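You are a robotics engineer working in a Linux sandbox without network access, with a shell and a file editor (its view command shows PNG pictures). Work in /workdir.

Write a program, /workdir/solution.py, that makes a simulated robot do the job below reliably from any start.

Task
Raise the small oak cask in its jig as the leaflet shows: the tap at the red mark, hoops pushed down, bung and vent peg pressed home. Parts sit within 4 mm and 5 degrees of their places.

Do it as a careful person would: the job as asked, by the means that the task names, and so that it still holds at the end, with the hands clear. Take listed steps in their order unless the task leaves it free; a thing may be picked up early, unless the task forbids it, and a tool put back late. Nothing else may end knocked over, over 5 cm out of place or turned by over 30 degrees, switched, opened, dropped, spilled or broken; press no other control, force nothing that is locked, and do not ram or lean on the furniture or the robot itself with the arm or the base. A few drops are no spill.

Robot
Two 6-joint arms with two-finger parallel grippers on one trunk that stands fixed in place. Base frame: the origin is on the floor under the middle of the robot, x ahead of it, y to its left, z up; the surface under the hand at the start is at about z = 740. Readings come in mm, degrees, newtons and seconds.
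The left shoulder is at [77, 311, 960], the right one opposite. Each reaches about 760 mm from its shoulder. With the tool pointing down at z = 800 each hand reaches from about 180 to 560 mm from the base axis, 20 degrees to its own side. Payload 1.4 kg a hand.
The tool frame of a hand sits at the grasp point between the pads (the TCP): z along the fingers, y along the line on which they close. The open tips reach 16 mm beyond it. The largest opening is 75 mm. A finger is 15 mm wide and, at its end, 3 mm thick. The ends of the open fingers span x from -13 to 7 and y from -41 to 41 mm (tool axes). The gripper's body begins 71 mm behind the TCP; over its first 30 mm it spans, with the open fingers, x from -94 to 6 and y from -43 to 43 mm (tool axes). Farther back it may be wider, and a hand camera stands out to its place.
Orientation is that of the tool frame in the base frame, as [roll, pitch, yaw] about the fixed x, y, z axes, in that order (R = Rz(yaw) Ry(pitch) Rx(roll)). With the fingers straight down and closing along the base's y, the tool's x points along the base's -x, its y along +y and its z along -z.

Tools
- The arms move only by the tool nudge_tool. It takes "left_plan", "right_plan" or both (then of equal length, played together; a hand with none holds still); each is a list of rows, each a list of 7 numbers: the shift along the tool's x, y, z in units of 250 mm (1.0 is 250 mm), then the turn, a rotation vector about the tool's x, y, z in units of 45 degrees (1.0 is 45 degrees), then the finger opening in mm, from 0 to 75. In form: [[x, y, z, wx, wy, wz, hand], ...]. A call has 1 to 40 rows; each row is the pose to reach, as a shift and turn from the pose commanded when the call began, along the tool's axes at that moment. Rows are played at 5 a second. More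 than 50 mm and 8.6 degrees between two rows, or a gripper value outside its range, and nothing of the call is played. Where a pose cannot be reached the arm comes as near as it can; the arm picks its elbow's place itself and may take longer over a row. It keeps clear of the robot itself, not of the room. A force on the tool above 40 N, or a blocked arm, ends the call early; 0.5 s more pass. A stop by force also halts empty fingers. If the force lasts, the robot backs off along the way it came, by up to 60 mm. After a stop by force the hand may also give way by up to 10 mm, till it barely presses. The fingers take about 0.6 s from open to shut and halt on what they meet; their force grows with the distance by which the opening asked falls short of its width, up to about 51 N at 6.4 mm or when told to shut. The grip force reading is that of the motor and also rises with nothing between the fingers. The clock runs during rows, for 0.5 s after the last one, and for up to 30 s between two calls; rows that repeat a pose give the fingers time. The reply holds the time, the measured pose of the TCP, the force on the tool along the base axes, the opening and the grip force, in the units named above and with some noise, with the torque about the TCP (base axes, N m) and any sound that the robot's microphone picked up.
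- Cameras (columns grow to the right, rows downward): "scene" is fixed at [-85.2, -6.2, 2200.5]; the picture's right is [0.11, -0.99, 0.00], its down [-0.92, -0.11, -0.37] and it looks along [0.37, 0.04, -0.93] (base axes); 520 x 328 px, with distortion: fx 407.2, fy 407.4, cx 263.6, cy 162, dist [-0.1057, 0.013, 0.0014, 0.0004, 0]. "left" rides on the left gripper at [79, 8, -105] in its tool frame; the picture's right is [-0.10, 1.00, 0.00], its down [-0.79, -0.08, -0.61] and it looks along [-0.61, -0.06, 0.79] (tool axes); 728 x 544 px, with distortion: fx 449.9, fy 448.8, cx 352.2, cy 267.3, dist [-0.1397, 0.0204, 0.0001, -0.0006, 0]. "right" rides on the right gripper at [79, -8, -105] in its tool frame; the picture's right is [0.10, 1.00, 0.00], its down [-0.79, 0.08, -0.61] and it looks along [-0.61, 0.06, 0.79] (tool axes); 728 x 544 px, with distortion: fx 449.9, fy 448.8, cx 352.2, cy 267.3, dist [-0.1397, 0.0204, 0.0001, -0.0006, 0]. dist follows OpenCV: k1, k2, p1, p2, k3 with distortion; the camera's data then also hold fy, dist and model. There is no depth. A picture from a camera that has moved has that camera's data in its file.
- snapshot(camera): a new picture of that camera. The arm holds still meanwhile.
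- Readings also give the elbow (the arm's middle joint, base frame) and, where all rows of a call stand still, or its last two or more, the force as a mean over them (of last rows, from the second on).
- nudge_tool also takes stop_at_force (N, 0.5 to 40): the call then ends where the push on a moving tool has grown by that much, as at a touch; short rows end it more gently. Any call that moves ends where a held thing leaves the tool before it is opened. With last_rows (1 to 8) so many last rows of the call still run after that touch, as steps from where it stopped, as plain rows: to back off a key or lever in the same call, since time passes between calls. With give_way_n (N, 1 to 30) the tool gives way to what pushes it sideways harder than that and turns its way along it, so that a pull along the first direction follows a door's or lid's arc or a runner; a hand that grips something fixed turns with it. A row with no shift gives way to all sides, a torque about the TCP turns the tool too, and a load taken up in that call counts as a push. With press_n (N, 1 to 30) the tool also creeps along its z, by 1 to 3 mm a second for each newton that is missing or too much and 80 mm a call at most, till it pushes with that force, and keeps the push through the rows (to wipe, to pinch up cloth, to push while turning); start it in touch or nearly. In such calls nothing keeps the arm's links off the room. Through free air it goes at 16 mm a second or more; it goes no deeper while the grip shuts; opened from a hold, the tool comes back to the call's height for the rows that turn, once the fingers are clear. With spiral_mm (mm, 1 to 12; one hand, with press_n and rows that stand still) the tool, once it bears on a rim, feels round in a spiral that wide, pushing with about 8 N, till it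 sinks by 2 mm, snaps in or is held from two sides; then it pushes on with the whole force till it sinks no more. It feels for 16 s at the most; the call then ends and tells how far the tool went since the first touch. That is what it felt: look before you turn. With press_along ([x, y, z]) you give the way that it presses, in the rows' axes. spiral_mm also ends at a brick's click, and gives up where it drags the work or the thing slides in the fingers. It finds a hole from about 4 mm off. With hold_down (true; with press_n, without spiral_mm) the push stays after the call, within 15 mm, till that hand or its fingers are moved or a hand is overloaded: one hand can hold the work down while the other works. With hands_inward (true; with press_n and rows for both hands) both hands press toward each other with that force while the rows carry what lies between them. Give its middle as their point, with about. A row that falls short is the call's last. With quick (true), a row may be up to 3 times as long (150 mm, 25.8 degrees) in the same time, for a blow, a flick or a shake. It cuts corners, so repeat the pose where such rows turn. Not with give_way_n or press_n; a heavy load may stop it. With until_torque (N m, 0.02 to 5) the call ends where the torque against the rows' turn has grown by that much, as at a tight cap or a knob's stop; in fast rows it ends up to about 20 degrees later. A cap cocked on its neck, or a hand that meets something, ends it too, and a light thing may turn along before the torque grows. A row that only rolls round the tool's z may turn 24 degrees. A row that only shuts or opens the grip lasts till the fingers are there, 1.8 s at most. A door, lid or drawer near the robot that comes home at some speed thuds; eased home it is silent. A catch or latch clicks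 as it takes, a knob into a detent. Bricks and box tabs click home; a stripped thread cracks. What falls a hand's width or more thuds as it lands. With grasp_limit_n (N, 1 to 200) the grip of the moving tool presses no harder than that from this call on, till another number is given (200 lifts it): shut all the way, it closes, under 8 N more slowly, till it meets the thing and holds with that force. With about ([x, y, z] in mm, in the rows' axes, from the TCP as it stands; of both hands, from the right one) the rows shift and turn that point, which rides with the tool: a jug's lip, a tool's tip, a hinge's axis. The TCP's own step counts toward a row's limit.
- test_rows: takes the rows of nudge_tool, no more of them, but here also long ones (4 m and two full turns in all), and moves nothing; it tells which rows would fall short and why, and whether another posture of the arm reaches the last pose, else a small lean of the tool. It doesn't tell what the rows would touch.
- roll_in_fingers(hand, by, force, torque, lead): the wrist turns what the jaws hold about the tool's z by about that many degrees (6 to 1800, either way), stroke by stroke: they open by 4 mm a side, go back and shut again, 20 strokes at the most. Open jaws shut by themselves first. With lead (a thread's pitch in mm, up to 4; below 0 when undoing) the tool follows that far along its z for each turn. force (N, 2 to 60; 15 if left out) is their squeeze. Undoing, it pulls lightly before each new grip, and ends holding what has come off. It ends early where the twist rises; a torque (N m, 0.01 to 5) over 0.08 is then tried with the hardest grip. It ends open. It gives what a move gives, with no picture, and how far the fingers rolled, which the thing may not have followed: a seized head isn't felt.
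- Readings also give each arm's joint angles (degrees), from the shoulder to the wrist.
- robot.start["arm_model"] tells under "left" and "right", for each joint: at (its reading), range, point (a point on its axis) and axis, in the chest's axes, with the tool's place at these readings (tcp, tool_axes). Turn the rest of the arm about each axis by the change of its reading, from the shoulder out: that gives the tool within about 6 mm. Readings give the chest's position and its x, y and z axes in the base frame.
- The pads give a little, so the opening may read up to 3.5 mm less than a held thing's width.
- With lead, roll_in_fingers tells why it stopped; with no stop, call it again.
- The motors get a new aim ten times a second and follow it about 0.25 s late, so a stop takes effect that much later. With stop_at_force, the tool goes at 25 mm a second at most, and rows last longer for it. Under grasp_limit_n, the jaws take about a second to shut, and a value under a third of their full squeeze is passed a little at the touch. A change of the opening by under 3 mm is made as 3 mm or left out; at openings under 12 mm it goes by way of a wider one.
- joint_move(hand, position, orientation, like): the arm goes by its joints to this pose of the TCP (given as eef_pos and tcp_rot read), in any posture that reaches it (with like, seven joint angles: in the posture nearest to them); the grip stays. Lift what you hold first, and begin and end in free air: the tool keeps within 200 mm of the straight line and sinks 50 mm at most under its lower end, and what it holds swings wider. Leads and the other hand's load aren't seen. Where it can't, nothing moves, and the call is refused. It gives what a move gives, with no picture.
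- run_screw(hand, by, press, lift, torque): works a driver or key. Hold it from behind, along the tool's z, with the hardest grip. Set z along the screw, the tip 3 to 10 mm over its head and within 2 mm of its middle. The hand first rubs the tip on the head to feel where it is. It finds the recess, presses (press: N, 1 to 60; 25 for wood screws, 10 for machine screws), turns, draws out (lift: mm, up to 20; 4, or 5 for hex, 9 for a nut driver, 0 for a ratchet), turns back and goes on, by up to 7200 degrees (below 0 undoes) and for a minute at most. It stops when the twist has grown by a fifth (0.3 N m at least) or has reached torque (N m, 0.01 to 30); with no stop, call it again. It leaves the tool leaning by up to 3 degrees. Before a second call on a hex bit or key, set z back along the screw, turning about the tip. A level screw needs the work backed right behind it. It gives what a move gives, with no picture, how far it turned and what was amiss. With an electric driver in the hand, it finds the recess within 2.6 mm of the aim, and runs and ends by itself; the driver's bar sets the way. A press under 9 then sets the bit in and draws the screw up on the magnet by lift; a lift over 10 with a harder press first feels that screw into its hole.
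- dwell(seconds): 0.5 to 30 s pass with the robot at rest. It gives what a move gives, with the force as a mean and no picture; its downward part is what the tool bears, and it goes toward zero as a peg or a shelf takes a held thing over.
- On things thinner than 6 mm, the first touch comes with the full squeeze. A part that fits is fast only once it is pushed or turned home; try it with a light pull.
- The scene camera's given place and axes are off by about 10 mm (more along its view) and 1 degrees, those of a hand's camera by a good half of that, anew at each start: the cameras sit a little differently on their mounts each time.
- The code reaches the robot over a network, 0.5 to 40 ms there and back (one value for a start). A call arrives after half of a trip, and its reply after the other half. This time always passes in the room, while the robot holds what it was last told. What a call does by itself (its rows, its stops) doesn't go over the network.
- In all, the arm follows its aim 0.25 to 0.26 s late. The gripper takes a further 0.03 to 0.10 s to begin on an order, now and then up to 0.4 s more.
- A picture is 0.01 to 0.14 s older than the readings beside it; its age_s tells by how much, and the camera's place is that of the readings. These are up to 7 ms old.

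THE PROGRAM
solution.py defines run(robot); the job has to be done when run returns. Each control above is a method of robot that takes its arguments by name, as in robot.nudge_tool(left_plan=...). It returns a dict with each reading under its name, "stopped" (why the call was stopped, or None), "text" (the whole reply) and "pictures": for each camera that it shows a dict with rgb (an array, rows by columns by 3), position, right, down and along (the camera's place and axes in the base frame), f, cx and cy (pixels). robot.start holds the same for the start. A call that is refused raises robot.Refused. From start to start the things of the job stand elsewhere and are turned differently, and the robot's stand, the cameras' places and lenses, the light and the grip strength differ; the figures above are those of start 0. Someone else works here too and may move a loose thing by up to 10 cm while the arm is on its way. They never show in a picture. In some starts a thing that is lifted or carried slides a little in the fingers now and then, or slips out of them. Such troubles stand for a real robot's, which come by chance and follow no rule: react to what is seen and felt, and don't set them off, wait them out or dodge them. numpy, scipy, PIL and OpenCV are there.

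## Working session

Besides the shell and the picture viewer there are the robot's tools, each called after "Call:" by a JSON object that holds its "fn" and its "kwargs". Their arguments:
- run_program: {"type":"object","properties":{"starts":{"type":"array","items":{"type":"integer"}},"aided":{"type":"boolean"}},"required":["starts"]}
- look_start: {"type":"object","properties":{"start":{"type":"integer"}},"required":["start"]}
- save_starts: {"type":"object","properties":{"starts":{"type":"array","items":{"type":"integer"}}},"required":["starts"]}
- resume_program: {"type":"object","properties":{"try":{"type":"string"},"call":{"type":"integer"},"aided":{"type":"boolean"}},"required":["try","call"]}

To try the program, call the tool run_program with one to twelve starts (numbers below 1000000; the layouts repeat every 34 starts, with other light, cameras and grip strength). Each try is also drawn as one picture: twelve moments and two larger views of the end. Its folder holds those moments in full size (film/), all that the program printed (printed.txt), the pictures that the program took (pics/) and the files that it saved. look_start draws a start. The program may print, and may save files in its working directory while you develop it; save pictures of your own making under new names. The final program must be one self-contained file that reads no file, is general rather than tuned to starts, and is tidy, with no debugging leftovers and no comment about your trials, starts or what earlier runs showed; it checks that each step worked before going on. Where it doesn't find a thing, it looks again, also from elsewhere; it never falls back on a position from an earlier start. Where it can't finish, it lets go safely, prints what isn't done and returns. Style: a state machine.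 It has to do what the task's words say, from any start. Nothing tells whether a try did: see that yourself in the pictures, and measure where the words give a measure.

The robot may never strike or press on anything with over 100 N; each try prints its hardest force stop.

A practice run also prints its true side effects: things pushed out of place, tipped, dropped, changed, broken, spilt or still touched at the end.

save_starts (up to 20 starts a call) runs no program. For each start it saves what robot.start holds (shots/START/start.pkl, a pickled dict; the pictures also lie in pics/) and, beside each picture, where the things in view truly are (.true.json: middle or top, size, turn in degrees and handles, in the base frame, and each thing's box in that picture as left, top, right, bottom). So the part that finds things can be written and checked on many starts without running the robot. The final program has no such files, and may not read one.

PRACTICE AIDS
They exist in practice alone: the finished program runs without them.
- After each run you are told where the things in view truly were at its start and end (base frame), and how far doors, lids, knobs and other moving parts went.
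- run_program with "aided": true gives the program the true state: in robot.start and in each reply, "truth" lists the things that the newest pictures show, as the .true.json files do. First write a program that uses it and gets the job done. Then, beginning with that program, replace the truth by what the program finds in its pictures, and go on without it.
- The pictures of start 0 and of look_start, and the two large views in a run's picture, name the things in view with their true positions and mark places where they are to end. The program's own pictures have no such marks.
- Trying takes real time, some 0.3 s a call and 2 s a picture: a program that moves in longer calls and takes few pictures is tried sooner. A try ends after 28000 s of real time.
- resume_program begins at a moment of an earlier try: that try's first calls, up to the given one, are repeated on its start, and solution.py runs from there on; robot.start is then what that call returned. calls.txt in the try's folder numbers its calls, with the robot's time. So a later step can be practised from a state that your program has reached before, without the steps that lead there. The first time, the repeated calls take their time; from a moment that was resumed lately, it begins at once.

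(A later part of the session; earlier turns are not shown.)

```bash
cd /workdir/dev; cat src/80_handle.py src/82_fetch.py src/85_steps.py
```

```text
# ---------------------------------------------------------------- handling

IN_HAND = np.array([1.3, 1.2, 1.3, 0.5, 1.5, 0.5])
STANDING = np.array([0.5, 1.2, 0.4, 0.5, 1.6, 0.8])


def footing(cell):
    """The jig and what lies at the foot of the cask, as marks for the cameras."""
    return [body for body in cell.group(cell.bodies["jig"]) if body.pose[2, 3] < TABLE + 40 and body not in cell.staves()]


def offset(target, body, point=(0, 0, 0)):
    """How far a point of a body is from where a target pose has it, in the target's axes."""
    return apply(inv(target) @ body.pose, point) - point


def loose_camera(view, middle, doubt, riders=()):
    return Loose(view, doubt * np.array([1, 1, 0.6, 0.16, 0.16, 0.16]), inv(view.pose) @ shift(*middle), riders)


def align(cell, view, anchors, middle, doubt=3.0):
    """Corrects the pose of a fresh view, and of its arm near a point, against things whose places are known."""
    arm = cell.arms[view.hand]
    if anchors:
        loose = loose_camera(view, middle, doubt, [arm.held] if arm.held else [])
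        if not any(seen(result, 0.55) for result in fit([view], anchors, cell.scene, [loose], [loose]).values()):
            loose.set(np.zeros(6))
    arm.local = view.pose @ inv(arm.calibration.tool(view.q) @ arm.calibration.mount())
    return view


def locate(cell, views, anchors, body, sigma, pivot=np.eye(4), doubt=3.0):
    """Fits a body to fresh views, which are aligned with the anchors. Returns whether it was seen.

    A poor fit is tried again with more freedom. If it stays poor, the body keeps its pose.
    """
    middle, anchors = body.centre(), [anchor for anchor in anchors if anchor is not body]
    for view in views:
        align(cell, view, anchors, middle, doubt)
    trials = [(0.45, {thing: thing.pose for thing in (body, *views)})]
    for freedom in (1, 3):
        loose = Loose(body, freedom * np.asarray(sigma), pivot)
        cameras = [loose_camera(view, middle, doubt) for view in views if anchors]
        quality = fit(views, [*anchors, body], cell.scene, [loose, *cameras], [loose])[body].overall
        trials.append((quality - 0.035 * (freedom - 1), {thing: thing.pose for thing in (body, *views)}))
        for thing, at in trials[0][1].items():
            thing.pose = at
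        if quality > 0.8:
            break
    best = max(trials, key=lambda trial: trial[0])
    for thing, at in best[1].items():
        thing.pose = at
    for view in views:
        align(cell, view, [], middle)
    for arm in cell.arms.values():
        if arm.held is body:
            arm.take(body)
        arm.carry()
    return best is not trials[0]


def sight_held(cell, arm, eyes, anchors, doubt=1.0):
    """Corrects where an arm's load is, from the cameras of some arms."""
    return locate(cell, [cell.look(eye) for eye in eyes], anchors, arm.held, doubt * IN_HAND, inv(arm.grip) @ shift(0, 0, 10))


def go(cell, arm, posture, opening=None):
    """Travels to a posture; the other arm is parked first if it is in the way."""
    other = cell.other(arm)
    arm.local = np.eye(4)
    if not other.held and apart(arm.spheres(posture[None]), other.spheres(other.q))[0] < 45:
        cell.park(other)
    try:
        arm.travel(posture, opening)
    except NoWay:
        cell.park(other)
        arm.travel(posture, opening)


def watch(cell, arm, points, skip=(), planned=(), along=np.zeros(3), elevation=(15, 60)):
    """Brings an arm's camera to where it sees the points, clear of the postures planned for the other arm.

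    A line of sight that follows the given direction is preferred. If there is no such place, the arm is parked.
    Returns whether it watches.
    """
    other, middle = cell.other(arm), points.mean(0)
    arm.local = np.eye(4)
    for distance in ((180, 300), (280, 430)):
        options = np.r_[[arm.q], cell.viewpoints(arm, middle, distance, elevation, 12000, 170)]
        for posture in planned:
            options = options[apart(arm.spheres(options), other.spheres(posture)) > 45] if len(options) else options
        if not len(options):
            continue
        gaps, shown = arm.gaps(options), cell.visible(arm, options, points, skip).mean(1)
        sight = (arm.tool(options) @ arm.calibration.mount())[:, :3, 3] - middle
        merit = 8 * shown - norm(sight) / 100 - norm((options - arm.q) * arm.LEVER) / 700
        merit += 0.4 * (options == arm.q).all(1) + np.minimum(gaps, 40) / 30 + np.abs(unit(sight[:, :2]) @ along[:2])
        rise = np.degrees(np.arcsin(unit(sight)[:, 2]))
        able = (gaps > 18) & (shown > 0.2) & (rise > elevation[0] - 5) & (rise < elevation[1] + 5)
        for posture in options[able][np.argsort(-merit[able])[:3]]:
            with suppress(NoWay):
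                if (posture != arm.q).any():
                    arm.travel(posture, 75)
                return True
    cell.park(arm)
    return False


def reach_for(cell, move):
    """Brings the open fingers round a part, looking at it twice on the way."""
    arm, body, pinch = move.arm, move.body, move.pinch
    in_jig = body.stand is cell.bodies["jig"]
    anchors = footing(cell) if in_jig else cell.group(body.stand)
    go(cell, arm, arm.calibration.solve(raised(body.pose @ move.grasp, pinch.lift))[0], pinch.opening)
    for height, doubt in ((pinch.depth + 5, 4.0), (0, 1.5)):
        if body.shape in (STAVE, TAP_STAVE) and anchors:
            sigma, pivot = np.array([1, 1, 0.3, 0.5, 0.7, 1]) * (1 + in_jig * doubt / 4), shift(*FOOT)
        elif anchors:
            sigma, pivot = [1.5, 1.5, 0.5, 0.6, 0.6, 1], np.eye(4)
        else:
            sigma, pivot = doubt * np.array([1, 1, 0.6, 0.16, 0.16, 0.5]), shift(*apply(move.grasp, [0, 0, 10]))
        if not locate(cell, [cell.look(arm)], anchors, body, sigma, pivot, doubt):
            raise Trouble(f"the {body.name} is not where it was")
        arm.settle(raised(body.pose @ move.grasp, height), 1.5 + height / 8, (0, 0, 12), 2 if height else 3)


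def grasp(cell, move):
    """Closes the fingers on a part and makes sure that they have it."""
    arm, body, pinch, hold = move.arm, move.body, move.pinch, move.hold
    reach_for(cell, move)
    arm.shut(pinch.width, squeeze=pinch.squeeze)
    if pinch is BY_FACES and not 6 < arm.width < 9.2:
        hold = raised(hold, 3.5 * np.sign(arm.width - 8))
        arm.set_opening(pinch.opening)
        arm.settle(body.pose @ hold, 1.5, (0, 0, 12), 2)
        arm.shut(pinch.width)
    if not 0.55 * pinch.width - 0.3 < arm.width < pinch.width + 4:
        let_go(arm, pinch)
        raise Trouble(f"the fingers have missed the {body.name}")
    body.pose, body.stand = arm.tool() @ inv(hold), None
    arm.take(body)


def pick(cell, move):
    """Takes a part, from where it sits or from the other hand, and lifts it clear."""
    arm, giver, body = move.arm, cell.other(move.arm), move.body
    slot = slot_of(cell, body)
    away = move.pinch.lift * UP if slot is None else body.pose[:3, :3] @ way_in(cell, slot)
    grasp(cell, move)
    if giver.held is body:
        giver.take(None)
        giver.set_opening(65)
        giver.slide(giver.tool() @ shift(0, 0, -35))
    arm.ease(raised(arm.tool(), 24), fade=0)
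    arm.slide(raised(arm.tool(), away - 24 * UP))


def bring(cell, move, targets):
    """Carries the held part to above the best of its targets, and returns that one."""
    arm, pinch = move.arm, move.pinch
    for hold in (inv(arm.grip), move.hold):
        index = cheapest(arm, arm.held, pinch, hold[None], np.zeros(1), targets)[2]
        if index is not None:
            go(cell, arm, arm.calibration.solve(raised(targets[index], pinch.lift) @ hold)[0])
            return targets[index]
    raise Trouble(f"the {arm.held.name} cannot be set down as it is held")


def within_reach(arm, targets, point):
    """The least tip of the held part about one of its points that lets the arm reach all the targets."""
    a, b = grid(*[np.arange(-4, 4.1, 0.5)] * 2)
    tips = shift(*point) @ turn(0, a) @ turn(1, b) @ shift(*-point)
    room = arm.solve(targets[:, None] @ tips @ inv(arm.grip))[1].min(0)
    return tips[np.argmax(np.minimum(room, 5) - 0.7 * np.hypot(a, b))]


def steer(arm, target, point=(0, 0, 0), within=1.0, tries=3):
    """Moves the held part through free air to a pose, with most care for one of its points."""
    arm.settle(target @ inv(arm.grip), within, apply(arm.grip, point), tries)


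def bear(arm, target, force, point=(0, 0, 0), fade=2, tremor=1.5):
    """Moves the held part to a pose while one of its points pushes with a force (N, in the pose's axes)."""
    arm.ease(target @ inv(arm.grip), 2.0, target[:3, :3] @ force, apply(arm.grip, point), fade, tremor)


def stir(arm, target, radius, down):
    """Rubs the held part round a pose under a light push, so that it finds its hole."""
    spiral = ring(radius, 0, 12)[np.arange(13) % 12] * np.interp(range(13), [0, 2, 8, 12], [0.3, 1, 1, 0])[:, None]
    arm.ease(target @ shift(*spiral.T) @ inv(arm.grip), 4.0, -down * UP, arm.grip[:3, 3], 2, 1.5)


def let_go(arm, pinch):
    """Opens the fingers a little and lifts them off."""
    arm.take(None)
    arm.ease(arm.tool(), fade=4, tremor=1.2)
    arm.set_opening(pinch.width + RELEASE)
    arm.ease(raised(arm.tool(), pinch.depth + 4), fade=0, tremor=1.5)
    arm.slide(raised(arm.tool(), pinch.lift - pinch.depth - 4))


def back_off(arm):
    """Frees a hand that may be in touch with something: empty fingers open a little, and the hand rises."""
    if not arm.held and arm.opening < 1:
        arm.set_opening(arm.width + RELEASE)
    if arm.gaps(arm.q[None], skip=[arm.cell.other(arm)])[0] < 10:
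        with suppress(Trouble):
            arm.slide(raised(arm.tool(), 25))


FINGERTIP = np.array([(x, y, 15.8) for x in (-3.9, 6.3) for y in (-1.6, 1.6)])


def poke(cell, body, spot, ways, force, flank=0.0):
    """Brings the closed fingertips down to a spot, and from there along some ways while they push on a body.

    It is the fingers' flank so high above their tips that keeps to the line. Returns whether an arm can do so.
    """
    toward, lean, roll = grid(np.arange(0, 360, 30), np.arange(5, 66, 10), np.arange(0, 360, 30))
    turns = turn(2, toward) @ turn(1, lean) @ turn(2, roll) @ DOWN
    tips = FINGERTIP[(apply(turns, FINGERTIP) @ (unit(force) - 0.3 * UP)).argmax(1)]
    tools = shift(*(spot - flank * turns[:, :3, 2] / turns[:, 2:3, 2] * [1, 1, 0]).T) @ turns @ shift(*-tips.T)
    costs = [rate(arm, tools, 0, 30) + rate(arm, raised(tools, ways[-1]), 0, 0, [body], 0.5) for arm in cell.arms.values()]
    costs = np.array(costs) + (lean / 35) ** 2 - 2 * turns[:, :3, 2] @ unit(force)
    if np.isinf(costs).all():
        return False
    which, best = np.unravel_index(costs.argmin(), costs.shape)
    arm, tool = cell.arms[HANDS[which]], tools[best]
    go(cell, arm, arm.calibration.solve(raised(tool, 30))[0], 0)
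    align(cell, cell.look(arm), cell.group(body.stand) or [body], spot, 2.0)
    arm.settle(tool, 2.0, tips[best], 2)
    for way in ways:
        arm.ease(raised(tool, way), 3.0, force, tips[best], 3, 1.6)
    relieved = raised(tool, ways[-1] - unit(force) * (ways[-1] @ unit(force)))
    arm.ease(relieved, 5.0, fade=0)
    arm.slide(raised(relieved, 30))
    return True


# ---------------------------------------------------------------- parts that are hard to get at

def clearance(cell, body, poses):
    """How far a body would keep from all other things at each of some poses."""
    return cell.gaps(apply(poses, body.shape.skin()), 0.0, [body], floor=0)


def square_up(cell, move):
    """Turns the bottom where it lies, by closing the fingers askew on its bar."""
    arm, body = move.arm, move.body
    reach_for(cell, move)
    arm.shut(16, 17.0)
    turned = arm.tool() @ inv(move.hold)
    body.pose = on_table(*turned[:2, 3], heading(turned[:, 0]), body.pose[2, 3] - TABLE)
    arm.set_opening(40)
    arm.slide(raised(arm.tool(), 30))
    if not locate(cell, [cell.look(arm)], [], body, [6, 6, 1, 0.3, 0.3, 6]):
        raise Trouble("the bottom has not turned as meant")


def shove(cell, body, arm):
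    """Pushes a part over the table toward an arm and into open space: a hoop from inside, anything else from behind."""
    ways = np.concatenate([ring(length, 0, 36) for length in (45, 80)])
    gaps = np.array([clearance(cell, body, shift(*(share * ways).T) @ body.pose) for share in np.linspace(0, 1, 5)])
    far = norm((body.centre() + ways - arm.kinematics.base)[:, :2])
    costs = np.maximum(np.abs(far - 420), 80) + 0.1 * norm(ways) - np.minimum(gaps[-1], 50) / 3
    free = np.flatnonzero(gaps.min(0) > np.minimum(gaps[0] - 1, 4))
    for way in ways[free[np.argsort(costs[free])]]:
        behind = ((body.centre() - apply(body.pose, body.shape.corners)) @ unit(way)).max()
        start, slack = (behind - 45, 35) if body.shape in (IRON, COPPER) else (-behind - 15, 10)
        spot = np.r_[body.centre()[:2], TABLE + 6] + start * unit(way)
        if poke(cell, body, spot, [0 * way, way + slack * unit(way)], -3 * UP, 13):
            body.pose = raised(body.pose, way)
            return
    raise Trouble(f"the fingertips cannot get at the {body.name}")


def meeting(cell, move, hold):
    """A posture in which the other arm, with a given hold, offers the stave upright to the move's arm; or None."""
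    arm, giver = move.arm, cell.other(move.arm)
    places = on_table(*grid(range(300, 551, 50), range(-150, 151, 50), range(0, 360, 20), range(190, 400, 50))) @ shift(*-FOOT)
    (giving, first), (taking, second) = strain(giver, places @ hold, 0), strain(arm, places @ move.grasp, move.pinch.lift)
    cost = first + second
    for k in np.argsort(cost)[:min(40, np.isfinite(cost).sum())]:
        with giver.unbiased(), arm.unbiased():
            spheres = giver.spheres(giving[:1, k], 65), arm.spheres(taking[0, k], move.pinch.opening)
        if apart(*spheres)[0] > 35 and all(cell.gaps(*each, [move.body]) > 25 for each in spheres):
            return giving[0, k]
    return None


def plan_offer(cell, move):
    """The cheapest grasp by which the other arm can pick up a lying stave and offer it; None if there is none."""
    giver = cell.other(move.arm)
    ways = [(cost, pinch, k) for pinch in LYING_PINCHES[move.body.shape]
            for k, cost in enumerate(grasp_costs(giver, move.body, pinch)) if np.isfinite(cost)]
    for _, pinch, k in sorted(ways, key=lambda way: way[0])[:60]:
        if meeting(cell, move, pinch.holds[k]) is not None:
            return SimpleNamespace(arm=giver, body=move.body, pinch=pinch, grasp=pinch.poses[k], hold=pinch.holds[k])
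    return None


def offer(cell, move):
    """Has the other arm, which holds the stave, present it to the move's arm."""
    giver = cell.other(move.arm)
    sight_held(cell, giver, [giver], [], 2.5)
    posture = meeting(cell, move, inv(giver.grip))
    if posture is None:
        raise Trouble(f"the {move.body.name} cannot be handed over as it is held")
    go(cell, giver, posture)


def set_aside(cell, arm):
    """Puts the held part down on a free spot of the table."""
    body = arm.held
    move = SimpleNamespace(arm=arm, hold=inv(arm.grip), pinch=SimpleNamespace(width=arm.width, depth=18, lift=40))
    level = pose(body.pose[:3, :3], -body.pose[:3, :3] @ body.shape.middle)
    spots = on_table(*grid(range(380, 641, 20), range(-320, 481, 20), range(0, 360, 90)))
    spots = spots @ raised(level, -apply(level, body.shape.corners)[:, 2].min())
    gaps = clearance(cell, body, spots)
    spot = bring(cell, move, spots[gaps > 0.8 * gaps.max()])
    arm.ease(spot @ inv(arm.grip), force=-UP, point=apply(arm.grip, body.shape.middle))
    let_go(arm, move.pinch)


# ---------------------------------------------------------------- putting parts in place

RIM = 165.0
SEATS = {"first iron hoop": 15.0, "bottom": 29.0, "copper hoop": 106.8, "second iron hoop": 145.0,
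         "head": 153.0, "bung": 161.0, "peg": 176.0}
ENTRIES = {**SEATS, "copper hoop": RIM, "second iron hoop": RIM, "head": RIM, "bung": 174.0, "peg": 189.0}


def entries(cell, body):
    """The poses in which a part other than a stave may meet the jig or the cask."""
    return cell.bodies["jig"].pose @ shift(0, 0, ENTRIES[body.name]) @ (turn(2, [90, -90]) if body.shape is BOTTOM else AROUND)


def is_home(cell, body):
    """Whether a part is where it belongs in the end."""
    if body.name not in SEATS:
        foot = norm(apply(cell.bodies["jig"].pose @ SLOTS, [FOOT])[:, 0] - apply(body.pose, FOOT))
        return foot.min() < 3.5 and tilt(body.pose) < 7
    errors = untwist(inv(raised(entries(cell, body), SEATS[body.name] - ENTRIES[body.name])) @ body.pose)
    error = errors[np.abs(errors[:, 5]).argmin()]
    return norm(error[:3]) < 3.5 and (norm(error[3:]) < 4.5 or body.shape is not BOTTOM and tilt(body.pose) < 6)


def lay_in_jig(cell, move):
    """Sets the held hoop or bottom down in the jig."""
    arm, body, anchors = move.arm, move.body, footing(cell)
    if body.shape is BOTTOM:
        sight_held(cell, arm, [arm], [], 2.5)
    target = bring(cell, move, entries(cell, body))
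    for _ in range(3):
        for height, doubt in ((17, 2.5), (12, 1.0)):
            sight_held(cell, arm, [arm], anchors, doubt)
            steer(arm, raised(target, height), within=height / 12)
        bear(arm, raised(target, -1), -2.5 * UP, fade=6, tremor=1.8)
        if offset(target, body)[2] < 3:
            break
        arm.ease(raised(arm.tool(), 17))
    let_go(arm, move.pinch)
    body.pose = target
    if not locate(cell, [cell.look(arm)], anchors, body, [1, 1, 0.3, 0.3, 0.3, 1.5 * (body.shape is BOTTOM)]) or not is_home(cell, body):
        raise Trouble(f"the {body.name} is not seen to lie as it should")
    body.pose = target @ twist(untwist(inv(target) @ body.pose) * [1, 1, 0, 0, 0, 1] * (body.shape is BOTTOM))


def feel_for_groove(arm, seat, tip, free_side):
    """Puts the held stave's foot on the hoop, slides it inward until it drops, and lets it down along the hoop.

    The touch on the hoop tells the foot's height better than sight does. Returns where the foot has got to.
    """
    def foot():
        return offset(seat, arm.held, FOOT)

    def push(x, y, z, outward, down, fade=2):
        bear(arm, seat @ shift(x, y * free_side, z) @ tip, [outward, 0, -down], FOOT, fade)

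    push(6, 0, 19, 0, 1.2)
    touch = foot()[2]
    if abs(touch - 20.7) > 2 and touch > 11:
        push(6, 0, touch - 3, 0, 1.2)
        if foot()[2] > touch - 1.5:
            arm.held.pose = raised(arm.held.pose, 20.5 - foot()[2])
            arm.take(arm.held)
    for side, inward, down in ((0, 0.5, 1.6), (1.5, 0.9, 1.6), (1.5, 0.3, 3), (3.5, 1.4, 1.6), (3, 0.3, 3), (-2, 1.4, 2), (-1.5, 0.3, 4)):
        if foot()[2] > 17.5 and foot()[0] > -8:
            push(0, side, 19.5, -inward, down)
    for side, outward, down in ((0, 0.1, 1), (1.5, 0.6, 2.5), (-1.5, -0.3, 4), (0, 0, 7)):
        before = np.inf
        while (down == 1 or foot()[2] > 2.8) and foot()[0] < 3.5 + 20 * (down == 1) and foot()[2] < min(18.5, before - 1.5):
            before = foot()[2]
            push(0.3, side, max(before - 4, 0), outward, down, 1)
    return foot()


def stand_in_slot(cell, move):
    """Sets the held stave in its slot, while the other arm watches."""
    arm, other, stave, jig, anchors = move.arm, cell.other(move.arm), move.body, cell.bodies["jig"], footing(cell)
    seat, way = jig.pose @ SLOTS[move.slot], way_in(cell, move.slot)
    stations = seat @ shift(*np.array([way * [1.5, 1.5, 1], way, [6, 0, 27], [0, 0, 0]]).T)
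    planned, room = arm.calibration.solve(stations @ within_reach(arm, stations[1:], FOOT) @ inv(arm.grip))
    first = 0 if room[0] > 8 and arm.gaps(planned[:1], skip=[other])[0] > 6 else 1
    go(cell, arm, planned[first])
    marks = np.r_[apply(stave.pose, [(62, y, z) for y in (-17, 17) for z in (0, 5, 60, 135)]),
                  apply(seat, [(66, y, 22) for y in (-25, 0, 25)]), apply(jig.pose, ring(100, 14, 4, 45))]
    eyes = [other] * watch(cell, other, marks, [stave], planned[first:], 1.5 * arm.tool()[:3, 1]) + [arm]
    sight_held(cell, arm, eyes, anchors, 1.3)
    aim = seat
    for attempt in range(5):
        tip = within_reach(arm, stations[2:], FOOT)
        for x in (15, 6, 6, 6) if way[0] > 12 and attempt == 0 else (6, 6, 6):
            steer(arm, aim @ shift(x, 0, 27) @ tip, FOOT, 1.8, 2)
            sight_held(cell, arm, eyes[:1], anchors, 0.6)
            if (np.abs(offset(aim, stave, FOOT)[:2] - [6, 0]) < [3, 2]).all():
                break
        foot = feel_for_groove(arm, aim, tip, (np.sign(way[1]) or 1) * (-1) ** (attempt // 2))
        if foot[2] < 3.5:
            break
        arm.ease(np.array([raised(stave.pose, 29 - foot[2]), aim @ shift(8, 0, 29) @ tip]) @ inv(arm.grip), fade=0)
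        aim = aim @ shift(-6 if foot[2] < 11 and foot[0] > 2 else 4 if foot[0] < -6 else 0, 0, 0)
    else:
        arm.ease(stations[1] @ tip @ inv(arm.grip), fade=0)
        raise Trouble(f"the {stave.name} has not gone into the groove")
    if abs(foot[1]) > 1.5:
        bear(arm, aim @ shift(0, -0.5 * foot[1], foot[2]) @ tip, [0, 0, -0.9], FOOT, 4)
    let_go(arm, move.pinch)
    stave.pose = seat
    view = cell.look(eyes[0])
    if not locate(cell, [view], anchors, stave, STANDING, shift(*FOOT)) and expect(view, stave, cell.scene(view)).firm.sum() > 25:
        raise Trouble(f"the {stave.name} does not stand in its slot")
```

```bash
cd /workdir/dev; cat src/87_top.py src/89_search.py src/90_job.py
```

```text
# ---------------------------------------------------------------- the top of the cask

def leaning(cell, slots, angles):
    return cell.bodies["jig"].pose @ SLOTS[slots] @ shift(*FOOT) @ turn(1, angles) @ shift(*-FOOT)


def view_cask(cell, height, elevation):
    """A picture of the cask round some height above the jig, by the arm that can take it; aligned with the jig."""
    jig = cell.bodies["jig"]
    marks = apply(jig.pose, np.r_[ring(75, height, 12), ring(110, 14, 4, 45)])
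    for arm in sorted(cell.arms.values(), key=lambda arm: norm(arm.tool()[:2, 3] - jig.pose[:2, 3])):
        if not arm.held and watch(cell, arm, marks, elevation=elevation):
            return align(cell, cell.look(arm), footing(cell), marks[:12].mean(0))
    raise Trouble("no camera can get a view of the cask")


def measure_leans(cell):
    """By how many degrees each stave leans outward, judged by the bright line of its rim; 0 where that does not show."""
    view, angles = view_cask(cell, RIM, (45, 85)), np.arange(-2, 8, 0.2)
    a, r = grid(np.radians(np.linspace(-13, 13, 7)), [58.8, 54.3, 63.8])
    rims = apply(leaning(cell, np.arange(10)[:, None], angles), np.c_[r * np.cos(a), r * np.sin(a), 150 + 0 * r])
    pixels, shown = view.shows(rims.reshape(-1, len(r), 3))
    light, shown = [each.reshape(10, len(angles), 7, 3) for each in (sample(view.light()[1], pixels).mean(-1), shown)]
    ridge = np.sort((light[..., 0] - light[..., 1:].max(-1)) * shown.all(-1), -1)[..., -4]
    leans = np.maximum(angles[ridge.argmax(1)], 0) * (ridge.max(1) > 0.2)
    for stave in cell.staves():
        stave.pose = leaning(cell, slot_of(cell, stave), leans[slot_of(cell, stave)])
    return leans


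def push_stave(cell, slot, start, end, force):
    """Pushes the top of a stave along a radius of the cask."""
    stave = next(stave for stave in cell.staves() if slot_of(cell, stave) == slot)
    seat = cell.bodies["jig"].pose @ SLOTS[slot]
    way = (end - start) * seat[:3, 0]
    poke(cell, stave, apply(seat, [start, 0, 139]), [way], force * unit(way))


def gather_staves(cell):
    """Gets the staves ready for the copper hoop.

    The tap stave never stays upright by itself. Pushed right out, it draws the lower hoop against the staves
    across from it, which stands them up. Those at the sides are pushed in.
    """
    leans = measure_leans(cell)
    if leans[3:8].max() > 1.7:
        push_stave(cell, 0, 42, 66, 0.7)
        leans = measure_leans(cell)
    sides = [slot for slot in (2, 3, 7, 8) if leans[slot] > 2.4]
    for slot in sides:
        push_stave(cell, slot, 71 + 2.5 * leans[slot], 63, 0.2)
    if sides:
        measure_leans(cell)


def crown(cell):
    """What stands at the top of the cask, as marks for the cameras."""
    marks = [body for body in cell.group(cell.bodies["jig"]) if body.pose[2, 3] > TABLE + 100]
    return marks if cell.bodies["head"] in marks else marks + cell.staves()


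def hover(cell, move, anchors):
    """Lines the held part up just above where it enters the cask. Returns that pose, and the arms that watch."""
    arm, body, other = move.arm, move.body, cell.other(move.arm)
    target = bring(cell, move, entries(cell, body))
    marks = apply(target, np.r_[ring(body.shape.half[0] + 2, 1, 8), ring(body.shape.half[0] + 2, 12, 8)])
    planned = [arm.q, arm.calibration.solve(raised(target, -10) @ inv(arm.grip))[0]]
    eyes = [other] * watch(cell, other, marks, [body], planned, arm.tool()[:3, 1], (25, 65)) + [arm]
    sight_held(cell, arm, eyes, anchors, 2.0)
    steer(arm, raised(target, 13), within=2.0, tries=2)
    if not sight_held(cell, arm, eyes, anchors, 0.8):
        raise Trouble(f"the {body.name} is not seen in the fingers")
    return target, eyes


def work_in(arm, target, azimuth, steps):
    """Takes the held part through steps that shift and tip it toward an azimuth.

    A step gives the shift, the height, the tip that lowers that side, and the forces toward that side and down;
    without forces it goes through free air. Returns the height that the part has got to.
    """
    side = turn(2, azimuth - heading(target[:, 0]))
    for out, z, tip, *forces in steps:
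        at = target @ side @ shift(out, 0, z) @ turn(1, tip) @ inv(side)
        if forces:
            bear(arm, at, forces[0] * side[:3, 0] - forces[1] * UP)
        else:
            steer(arm, at, within=max(z / 2, 2.5), tries=2)
    return offset(target, arm.held)[2]


def lift_off(cell, arm, target, eyes, anchors):
    """Takes the held part back up after it has failed to go in, and looks at it anew."""
    work_in(arm, target, 0, [(0, max(offset(target, arm.held)[2], -8), 0), (0, 13, 0)])
    sight_held(cell, arm, eyes, anchors)


def hoop_heights(cell, view, hoop):
    """Heights above the jig of a hoop's lower edge along the side that faces a camera, where its colour shows."""
    jig, radius = cell.bodies["jig"].pose, hoop.shape.half[0]
    heights = SEATS[hoop.name] + np.arange(-12, 66 if hoop.shape is COPPER else 30, 0.5)
    a, z = grid(np.radians(heading(apply(inv(jig), view.pose[:3, 3])) + np.linspace(-48, 48, 25)), heights)
    pixels, shown = view.shows(apply(jig, np.c_[radius * np.cos(a), radius * np.sin(a), z]).reshape(25, -1, 3))
    contrast = (TONES[hoop.shape.tubes[0][4]] - TONES[KIND["oak"]]) * [0, 1, 1]
    metal = sample(view.light()[1], pixels) @ TO_TONES @ contrast / (contrast @ contrast)
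    step = ndimage.convolve1d(metal, np.repeat([0.1, -0.1], 10), mode="nearest") * ndimage.minimum_filter1d(shown, 21)
    step = step.reshape(5, 5, -1).mean(1)
    return heights[step.argmax(1)][step.max(1) > 0.3]


def check_hoop(cell, hoop):
    """Makes sure by sight that a hoop is down on its seat."""
    hoop.pose = cell.bodies["jig"].pose @ shift(0, 0, SEATS[hoop.name])
    for elevation in ((15, 40), (45, 60)):
        heights = hoop_heights(cell, view_cask(cell, SEATS[hoop.name] + 8, elevation), hoop)
        if len(heights) > 1 and abs(np.median(heights) - SEATS[hoop.name]) < 3.5:
            return
    raise Trouble(f"the {hoop.name} is not seen on its seat")


def check_seated(cell, body, eyes, anchors):
    """Makes sure by sight that the head, the bung or the peg is home."""
    seat = body.pose = cell.bodies["jig"].pose @ shift(0, 0, SEATS[body.name])
    if not locate(cell, [cell.look(eye) for eye in eyes], anchors, body, [1, 1, 2, 1, 1, 0.01]) or not is_home(cell, body):
        raise Trouble(f"the {body.name} is not seen on its seat")
    body.pose = seat


def fit_copper_hoop(cell, move):
    """Hooks the hoop over the leaning tap stave, draws it across the others and works it down."""
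    arm, hoop, jig, anchors = move.arm, move.body, cell.bodies["jig"], footing(cell)
    target, eyes = hover(cell, move, anchors)
    tap, lean = heading(jig.pose[:, 0]) + 180, next(tilt(stave.pose) for stave in cell.staves() if stave.shape is TAP_STAVE)
    for out in max(2.55 * lean, 6) + np.array([-1, 2, 5]):
        hooking = [(out, 13, 8), (out, 1, 8), (-3.5, 0, 8, 0, 0), (-3.5, -6, 2.5, 0, 0.2), (-3.5, -15, 0, 0, 0.3)]
        if work_in(arm, target, tap, hooking) < -6.5:
            work_in(arm, target, tap, [(-3, -21, -2, 0, 0.3), (-2, -27, -6, 0, 0.5)])
            sight_held(cell, arm, eyes[:1], anchors)
            if apply(inv(target) @ hoop.pose, ring(68, 0, 24))[:, 2].min() < -25:
                break
        lift_off(cell, arm, target, eyes, anchors)
    else:
        raise Trouble("the copper hoop has not gone over the staves")
    let_go(arm, move.pinch)
    for stave in cell.staves():
        stave.pose = jig.pose @ SLOTS[slot_of(cell, stave)]
    check_hoop(cell, hoop)


def fit_top_hoop(cell, move):
    """Hooks the hoop over the rim across from the fingers, and pushes it down."""
    arm, anchors = move.arm, crown(cell)
    target, eyes = hover(cell, move, anchors)
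    across = heading(target[:3, 3] - arm.tool()[:3, 3])
    steps = [(5, 13, 5), (5, 1.5, 5), (0, -0.5, 5, -0.6, 0.1), (0, -4, 1.5, -0.5, 0.7), (0, -8, 0, 0, 0.7)]
    for aside in (0, 60, -60):
        if work_in(arm, target, across + aside, steps) < -4.5:
            break
        lift_off(cell, arm, target, eyes, anchors)
    else:
        raise Trouble("the top hoop has not gone over the rim")
    let_go(arm, move.pinch)
    check_hoop(cell, move.body)


def set_head(cell, move):
    """Dips one edge of the head inside the rim, slides it up to the staves and presses it down level."""
    arm, anchors = move.arm, crown(cell)
    target, eyes = hover(cell, move, anchors)
    near = heading(arm.kinematics.base - target[:3, 3])
    steps = [(-5, 10, 5), (-5, 0, 5, 0, 0.2), (0, -2, 5, 0.7, 0.2), (0, -4, 1.5, 0.6, 0.8), (0, -12, 0, 0, 1.5)]
    for aside in (0, 120, -120):
        if work_in(arm, target, near + aside, steps) < -4.5:
            break
        lift_off(cell, arm, target, eyes, anchors)
    else:
        raise Trouble("the head has not gone inside the rim")
    work_in(arm, target, 0, [(0, -12, 0, 0, 3), (0, -12, 0, 0, 0.5)])
    let_go(arm, move.pinch)
    check_seated(cell, move.body, eyes, anchors)


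def in_hole(cell, body):
    """Whether a body is the bung or the peg and stands in its hole, pressed home or not."""
    if body.shape not in (BUNG, PEG):
        return False
    error = offset(cell.bodies["jig"].pose @ shift(0, 0, SEATS[body.name]), body)
    return norm(error[:2]) < 6 and -6 < error[2] < 11 and tilt(body.pose) < 15


def insert_plug(cell, move):
    """Feels the bung or the peg into its hole. One that was picked up lying is let go, to be taken anew from above."""
    arm, plug, anchors = move.arm, move.body, crown(cell)
    target, eyes = hover(cell, move, anchors)
    for _ in range(4):
        steer(arm, raised(target, 5))
        sight_held(cell, arm, eyes, anchors, 0.5)
        steer(arm, raised(target, 4))
        bear(arm, raised(target, -2), -0.8 * UP)
        for radius in (2.5, 5):
            if offset(target, plug)[2] > -2.5:
                stir(arm, raised(target, -2), radius, 0.8)
        bear(arm, raised(target, -3), -4 * UP)
        if offset(target, plug)[2] < -4:
            break
        lift_off(cell, arm, target, eyes, anchors)
    else:
        raise Trouble(f"the {plug.name} has not found its hole")
    if move.pinch is not PINCHES[plug.shape]:
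        let_go(arm, move.pinch)


def press_home(cell, move):
    """Presses the held bung or peg ever harder, until it is heard to snap in; failing that, looks at how deep it sits."""
    arm, plug = move.arm, move.body
    seat = cell.bodies["jig"].pose @ shift(0, 0, SEATS[plug.name])
    seat = seat @ turn(2, heading((inv(seat) @ plug.pose)[:, 0]))
    arm.shut(move.pinch.width)
    cell.snapped = False
    for force in (15, 24, 31, 37):
        if arm.held and not cell.snapped:
            arm.thrust(raised(seat, 2) @ inv(arm.grip), -force * UP, arm.grip[:3, 3])
    let_go(arm, move.pinch)
    plug.pose = seat
    if not cell.snapped:
        check_seated(cell, plug, [arm], crown(cell))


# ---------------------------------------------------------------- finding a lost part

SEATED, FLAT, PROPPED = [1.5, 1.5, 1.5, 1, 1, 2], [5, 5, 1, 1, 1, 6], [5, 5, 6, 7, 7, 6]


def follow_stand(cell, views, stand):
    """Checks that a rack or the tray is where it was, or finds where it has been moved with all that sits in it."""
    seats = {body: inv(stand.pose) @ body.pose for body in cell.group(stand)}

    def put(at):
        for body, seat in seats.items():
            body.pose = at @ seat

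    moved = candidates(views, stand.shape, heading(stand.pose[:, 0]) + np.arange(-60, 61, 4), stand.pose[:2, 3], (130, 130), 4)
    trials = [(0, stand.pose)]
    for at in [stand.pose] + [at for at, _ in moved]:
        put(at)
        result = refine(cell, views, stand, [4, 4, 0.3, 0.08, 0.08, 3], [body for body in seats if body is not stand])
        trials.append((seen(result) * (result.share + np.mean(result.riders)), stand.pose))
    put(max(trials, key=lambda trial: trial[0])[1])


def fallen(views, body, middle, reach, count):
    """Guesses at where a part lies, on the table or propped on something low, each with its doubt."""
    guesses = []
    for roll, pitch in FALLEN.get(body.shape, [(0, 0)]):
        rest = resting(body.shape, roll, pitch)
        yaws, turns = (range(0, 180, 6), [0, 180]) if pitch else ([0], range(0, 180, 36) if body.shape is BOTTOM else [0])
        for at, _ in candidates(views, body.shape, yaws, middle[:2], reach, count, rest):
            for each in at @ inv(rest) @ turn(2, turns) @ rest:
                guesses += [(each, FLAT), (raised(each, 7), PROPPED)]
    return guesses


def recognise(cell, views, body, guesses):
    """Gives a part the pose that fits best, starting from some guesses. Returns whether it is seen at all."""
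    best, least = None, 0.55
    with cell.without(body):
        for at, sigma in guesses:
            trial = Body(body.name, body.shape, at)
            result = refine(cell, views, trial, sigma, pivot=inv(at) @ shift(*trial.centre()))
            merit = result.overall - 0.03 * (sigma is PROPPED)
            astray = apply(trial.pose, body.shape.corners)[:, 2].min() < TABLE - 5 or trial.centre()[0] < TABLE_EDGE
            known = any(norm(other.centre() - trial.centre()) < 6 for other in cell.bodies.values())
            if seen(result) and merit > least and not astray and not known:
                best, least = trial.pose, merit
    body.pose = body.pose if best is None else best
    return best is not None


def look_over(cell, body, spots):
    """Pictures of some spots from above, with the known things masked that look like the part."""
    views = []
    for arm in cell.arms.values():
        views += filter(None, (look_down(cell, arm, spot) for spot in spots if cell.nearest(spot) is arm))
        cell.park(arm)
    alike = [other for other in cell.bodies.values() if other is not body and other.shape in (STAVE, TAP_STAVE, body.shape)]
    for view in views:
        view.cover(apply(other.pose, other.shape.corners) for other in alike)
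    return views


def look_closely(cell, body):
    """Pictures of a part from two sides."""
    arm, views = cell.nearest(body.centre()), []
    for along in 3 * ring(1, 0, 4, heading(body.centre() - arm.kinematics.base) + 45)[:2]:
        if watch(cell, arm, apply(body.pose, body.shape.skin()[:16]), [body], along=along, elevation=(35, 65)):
            views.append(cell.look(arm))
    return views


def search(cell, body, stand, origin):
    """Finds a part again: where it was last, back at its origin, moved along with its stand, or fallen."""
    last, middle, views = body.pose, body.centre(), []
    rounds = [(middle + ring(80, 0, 3), (middle, (200, 200))), (middle + ring(220, 0, 6, 30), (middle, (380, 380))),
              ([np.array(spot) for sweep in SWEEPS for spots in sweep.values() for spot in spots], WHOLE_TABLE)]
    for spots, region in rounds:
        body.pose, body.stand = origin, stand
        for arm in sorted(cell.arms.values(), key=lambda arm: -arm.tool()[2, 3]):
            cell.park(arm)
        with cell.wary():
            views += look_over(cell, body, spots)
        if stand not in (None, cell.bodies["jig"]):
            follow_stand(cell, views, stand)
        origin = body.pose
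        guesses = [(origin, SEATED), (origin, PROPPED), (last, SEATED), (last, PROPPED)] + fallen(views, body, *region, 2)
        if recognise(cell, views, body, guesses):
            if norm(body.centre() - apply(origin, body.shape.middle)) < 6 and tilt(inv(origin) @ body.pose) < 6:
                return
            body.stand = None
            views += look_closely(cell, body)
            if recognise(cell, views, body, [(body.pose, SEATED)] + fallen(views, body, body.centre(), (30, 30), 1)):
                return
    body.pose, body.stand = origin, None
    raise Trouble(f"the {body.name} cannot be found")


# ---------------------------------------------------------------- the job

PLACERS = {"first iron hoop": lay_in_jig, "bottom": lay_in_jig, "copper hoop": fit_copper_hoop,
           "second iron hoop": fit_top_hoop, "head": set_head, "bung": insert_plug, "peg": insert_plug}
PATIENCE = 7


class Job:
    """The state machine. Each state is a method that does one step and returns the next state.

    survey -> choose -> [arrange | hand_over] -> fetch -> place -> [press] -> choose ... -> finish
    A trouble leads to recover, and from there back to place, to search, or in the end to give_up.
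    """

    def __init__(self, robot):
        self.cell = Cell(robot)
        self.surveyed, self.move, self.origin = False, None, None
        self.fewest, self.setbacks, self.trouble = np.inf, 0, None

    def run(self, state):
        while state:
            try:
                state = state()
            except Exception as trouble:
                self.trouble, self.setbacks = trouble, self.setbacks + 1
                print(f"{state.__name__}: {trouble}")
                state = self.recover if self.setbacks < PATIENCE else self.give_up

    def remaining(self):
        """The parts that are not in place yet, in the leaflet's order."""
        parts = [self.cell.bodies[name] for name in SEATS]
        return [part for part in parts[:2] + self.cell.staves() + parts[2:] if part.stand is not self.cell.bodies["jig"]]

    def survey(self):
        with self.cell.wary():
            survey(self.cell)
        self.surveyed = True
        return self.choose

    def choose(self):
        cell, parts, self.move = self.cell, self.remaining(), None
        if len(parts) < self.fewest:
            self.fewest, self.setbacks = len(parts), 0
        if not parts:
            return self.finish
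        if parts[0].shape is COPPER:
            gather_staves(cell)
        if parts[0].name in SEATS:
            self.move = plan_move(cell, parts[0], entries(cell, parts[0])) or SimpleNamespace(body=parts[0], arm=None)
        else:
            self.move = StavePlanner(cell).first_move()
        body = self.move.body
        self.origin = body.stand, body.pose
        if self.move.arm is None:
            return self.arrange
        if in_hole(cell, body):
            return self.press
        return self.hand_over if lying(body) and body.name not in SEATS else self.fetch

    def arrange(self):
        """Turns or shoves a part that cannot be taken as it lies."""
        cell, body = self.cell, self.move.body
        self.setbacks += 1
        turning = body.shape is BOTTOM and plan_turn(cell, body, entries(cell, body))
        if self.setbacks > PATIENCE or body.centre()[2] > TABLE + 50:
            raise Trouble(f"the {body.name} cannot be brought within reach")
        if turning:
            square_up(cell, turning)
            return self.choose
        shove(cell, body, cell.other(self.move.arm) if self.move.arm else cell.nearest(body.centre()))
        return self.search

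    def hand_over(self):
        """Has the other arm pick up a lying stave and hold it out upright."""
        if not self.cell.other(self.move.arm).held:
            lifting = plan_offer(self.cell, self.move)
            if lifting is None:
                return self.arrange
            pick(self.cell, lifting)
        offer(self.cell, self.move)
        return self.fetch

    def fetch(self):
        pick(self.cell, self.move)
        return self.place

    def place(self):
        body = self.move.body
        PLACERS.get(body.name, stand_in_slot)(self.cell, self.move)
        if body.shape in (BUNG, PEG):
            return self.press if self.move.arm.held else self.choose
        body.stand = self.cell.bodies["jig"]
        return self.choose

    def press(self):
        if not self.move.arm.held:
            grasp(self.cell, self.move)
        press_home(self.cell, self.move)
        self.move.body.stand = self.cell.bodies["jig"]
        return self.choose

    def recover(self):
        """Lifts the hands clear and decides where to go on. A plug in its hole stays there, as it would lift the head."""
        if not self.surveyed:
            return self.survey
        for arm in self.cell.arms.values():
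            if arm.held and in_hole(self.cell, arm.held):
                let_go(arm, self.move.pinch)
            back_off(arm)
        holder = next((arm for arm in self.cell.arms.values() if arm.held), None)
        if holder is None:
            return self.search if self.move else self.choose
        if self.setbacks % 3 == 0:
            set_aside(self.cell, holder)
            return self.search
        return self.place if holder is self.move.arm else self.hand_over

    def search(self):
        body = self.move.body
        search(self.cell, body, *self.origin)
        if is_home(self.cell, body) and not in_hole(self.cell, body):
            body.stand = self.cell.bodies["jig"]
        return self.choose

    def finish(self):
        """Takes both hands clear of the work."""
        for arm in sorted(self.cell.arms.values(), key=lambda arm: -arm.tool()[2, 3]):
            with suppress(Exception):
                self.cell.park(arm)

    def give_up(self):
        for arm in self.cell.arms.values():
            with suppress(Exception):
                if arm.held:
                    set_aside(self.cell, arm)
        undone = ", ".join(part.name for part in self.remaining()) if self.surveyed else "all parts"
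        print(f"Giving up: {self.trouble}. Not in place: {undone}.")
        return self.finish


def run(robot):
    job = Job(robot)
    job.run(job.survey)
```

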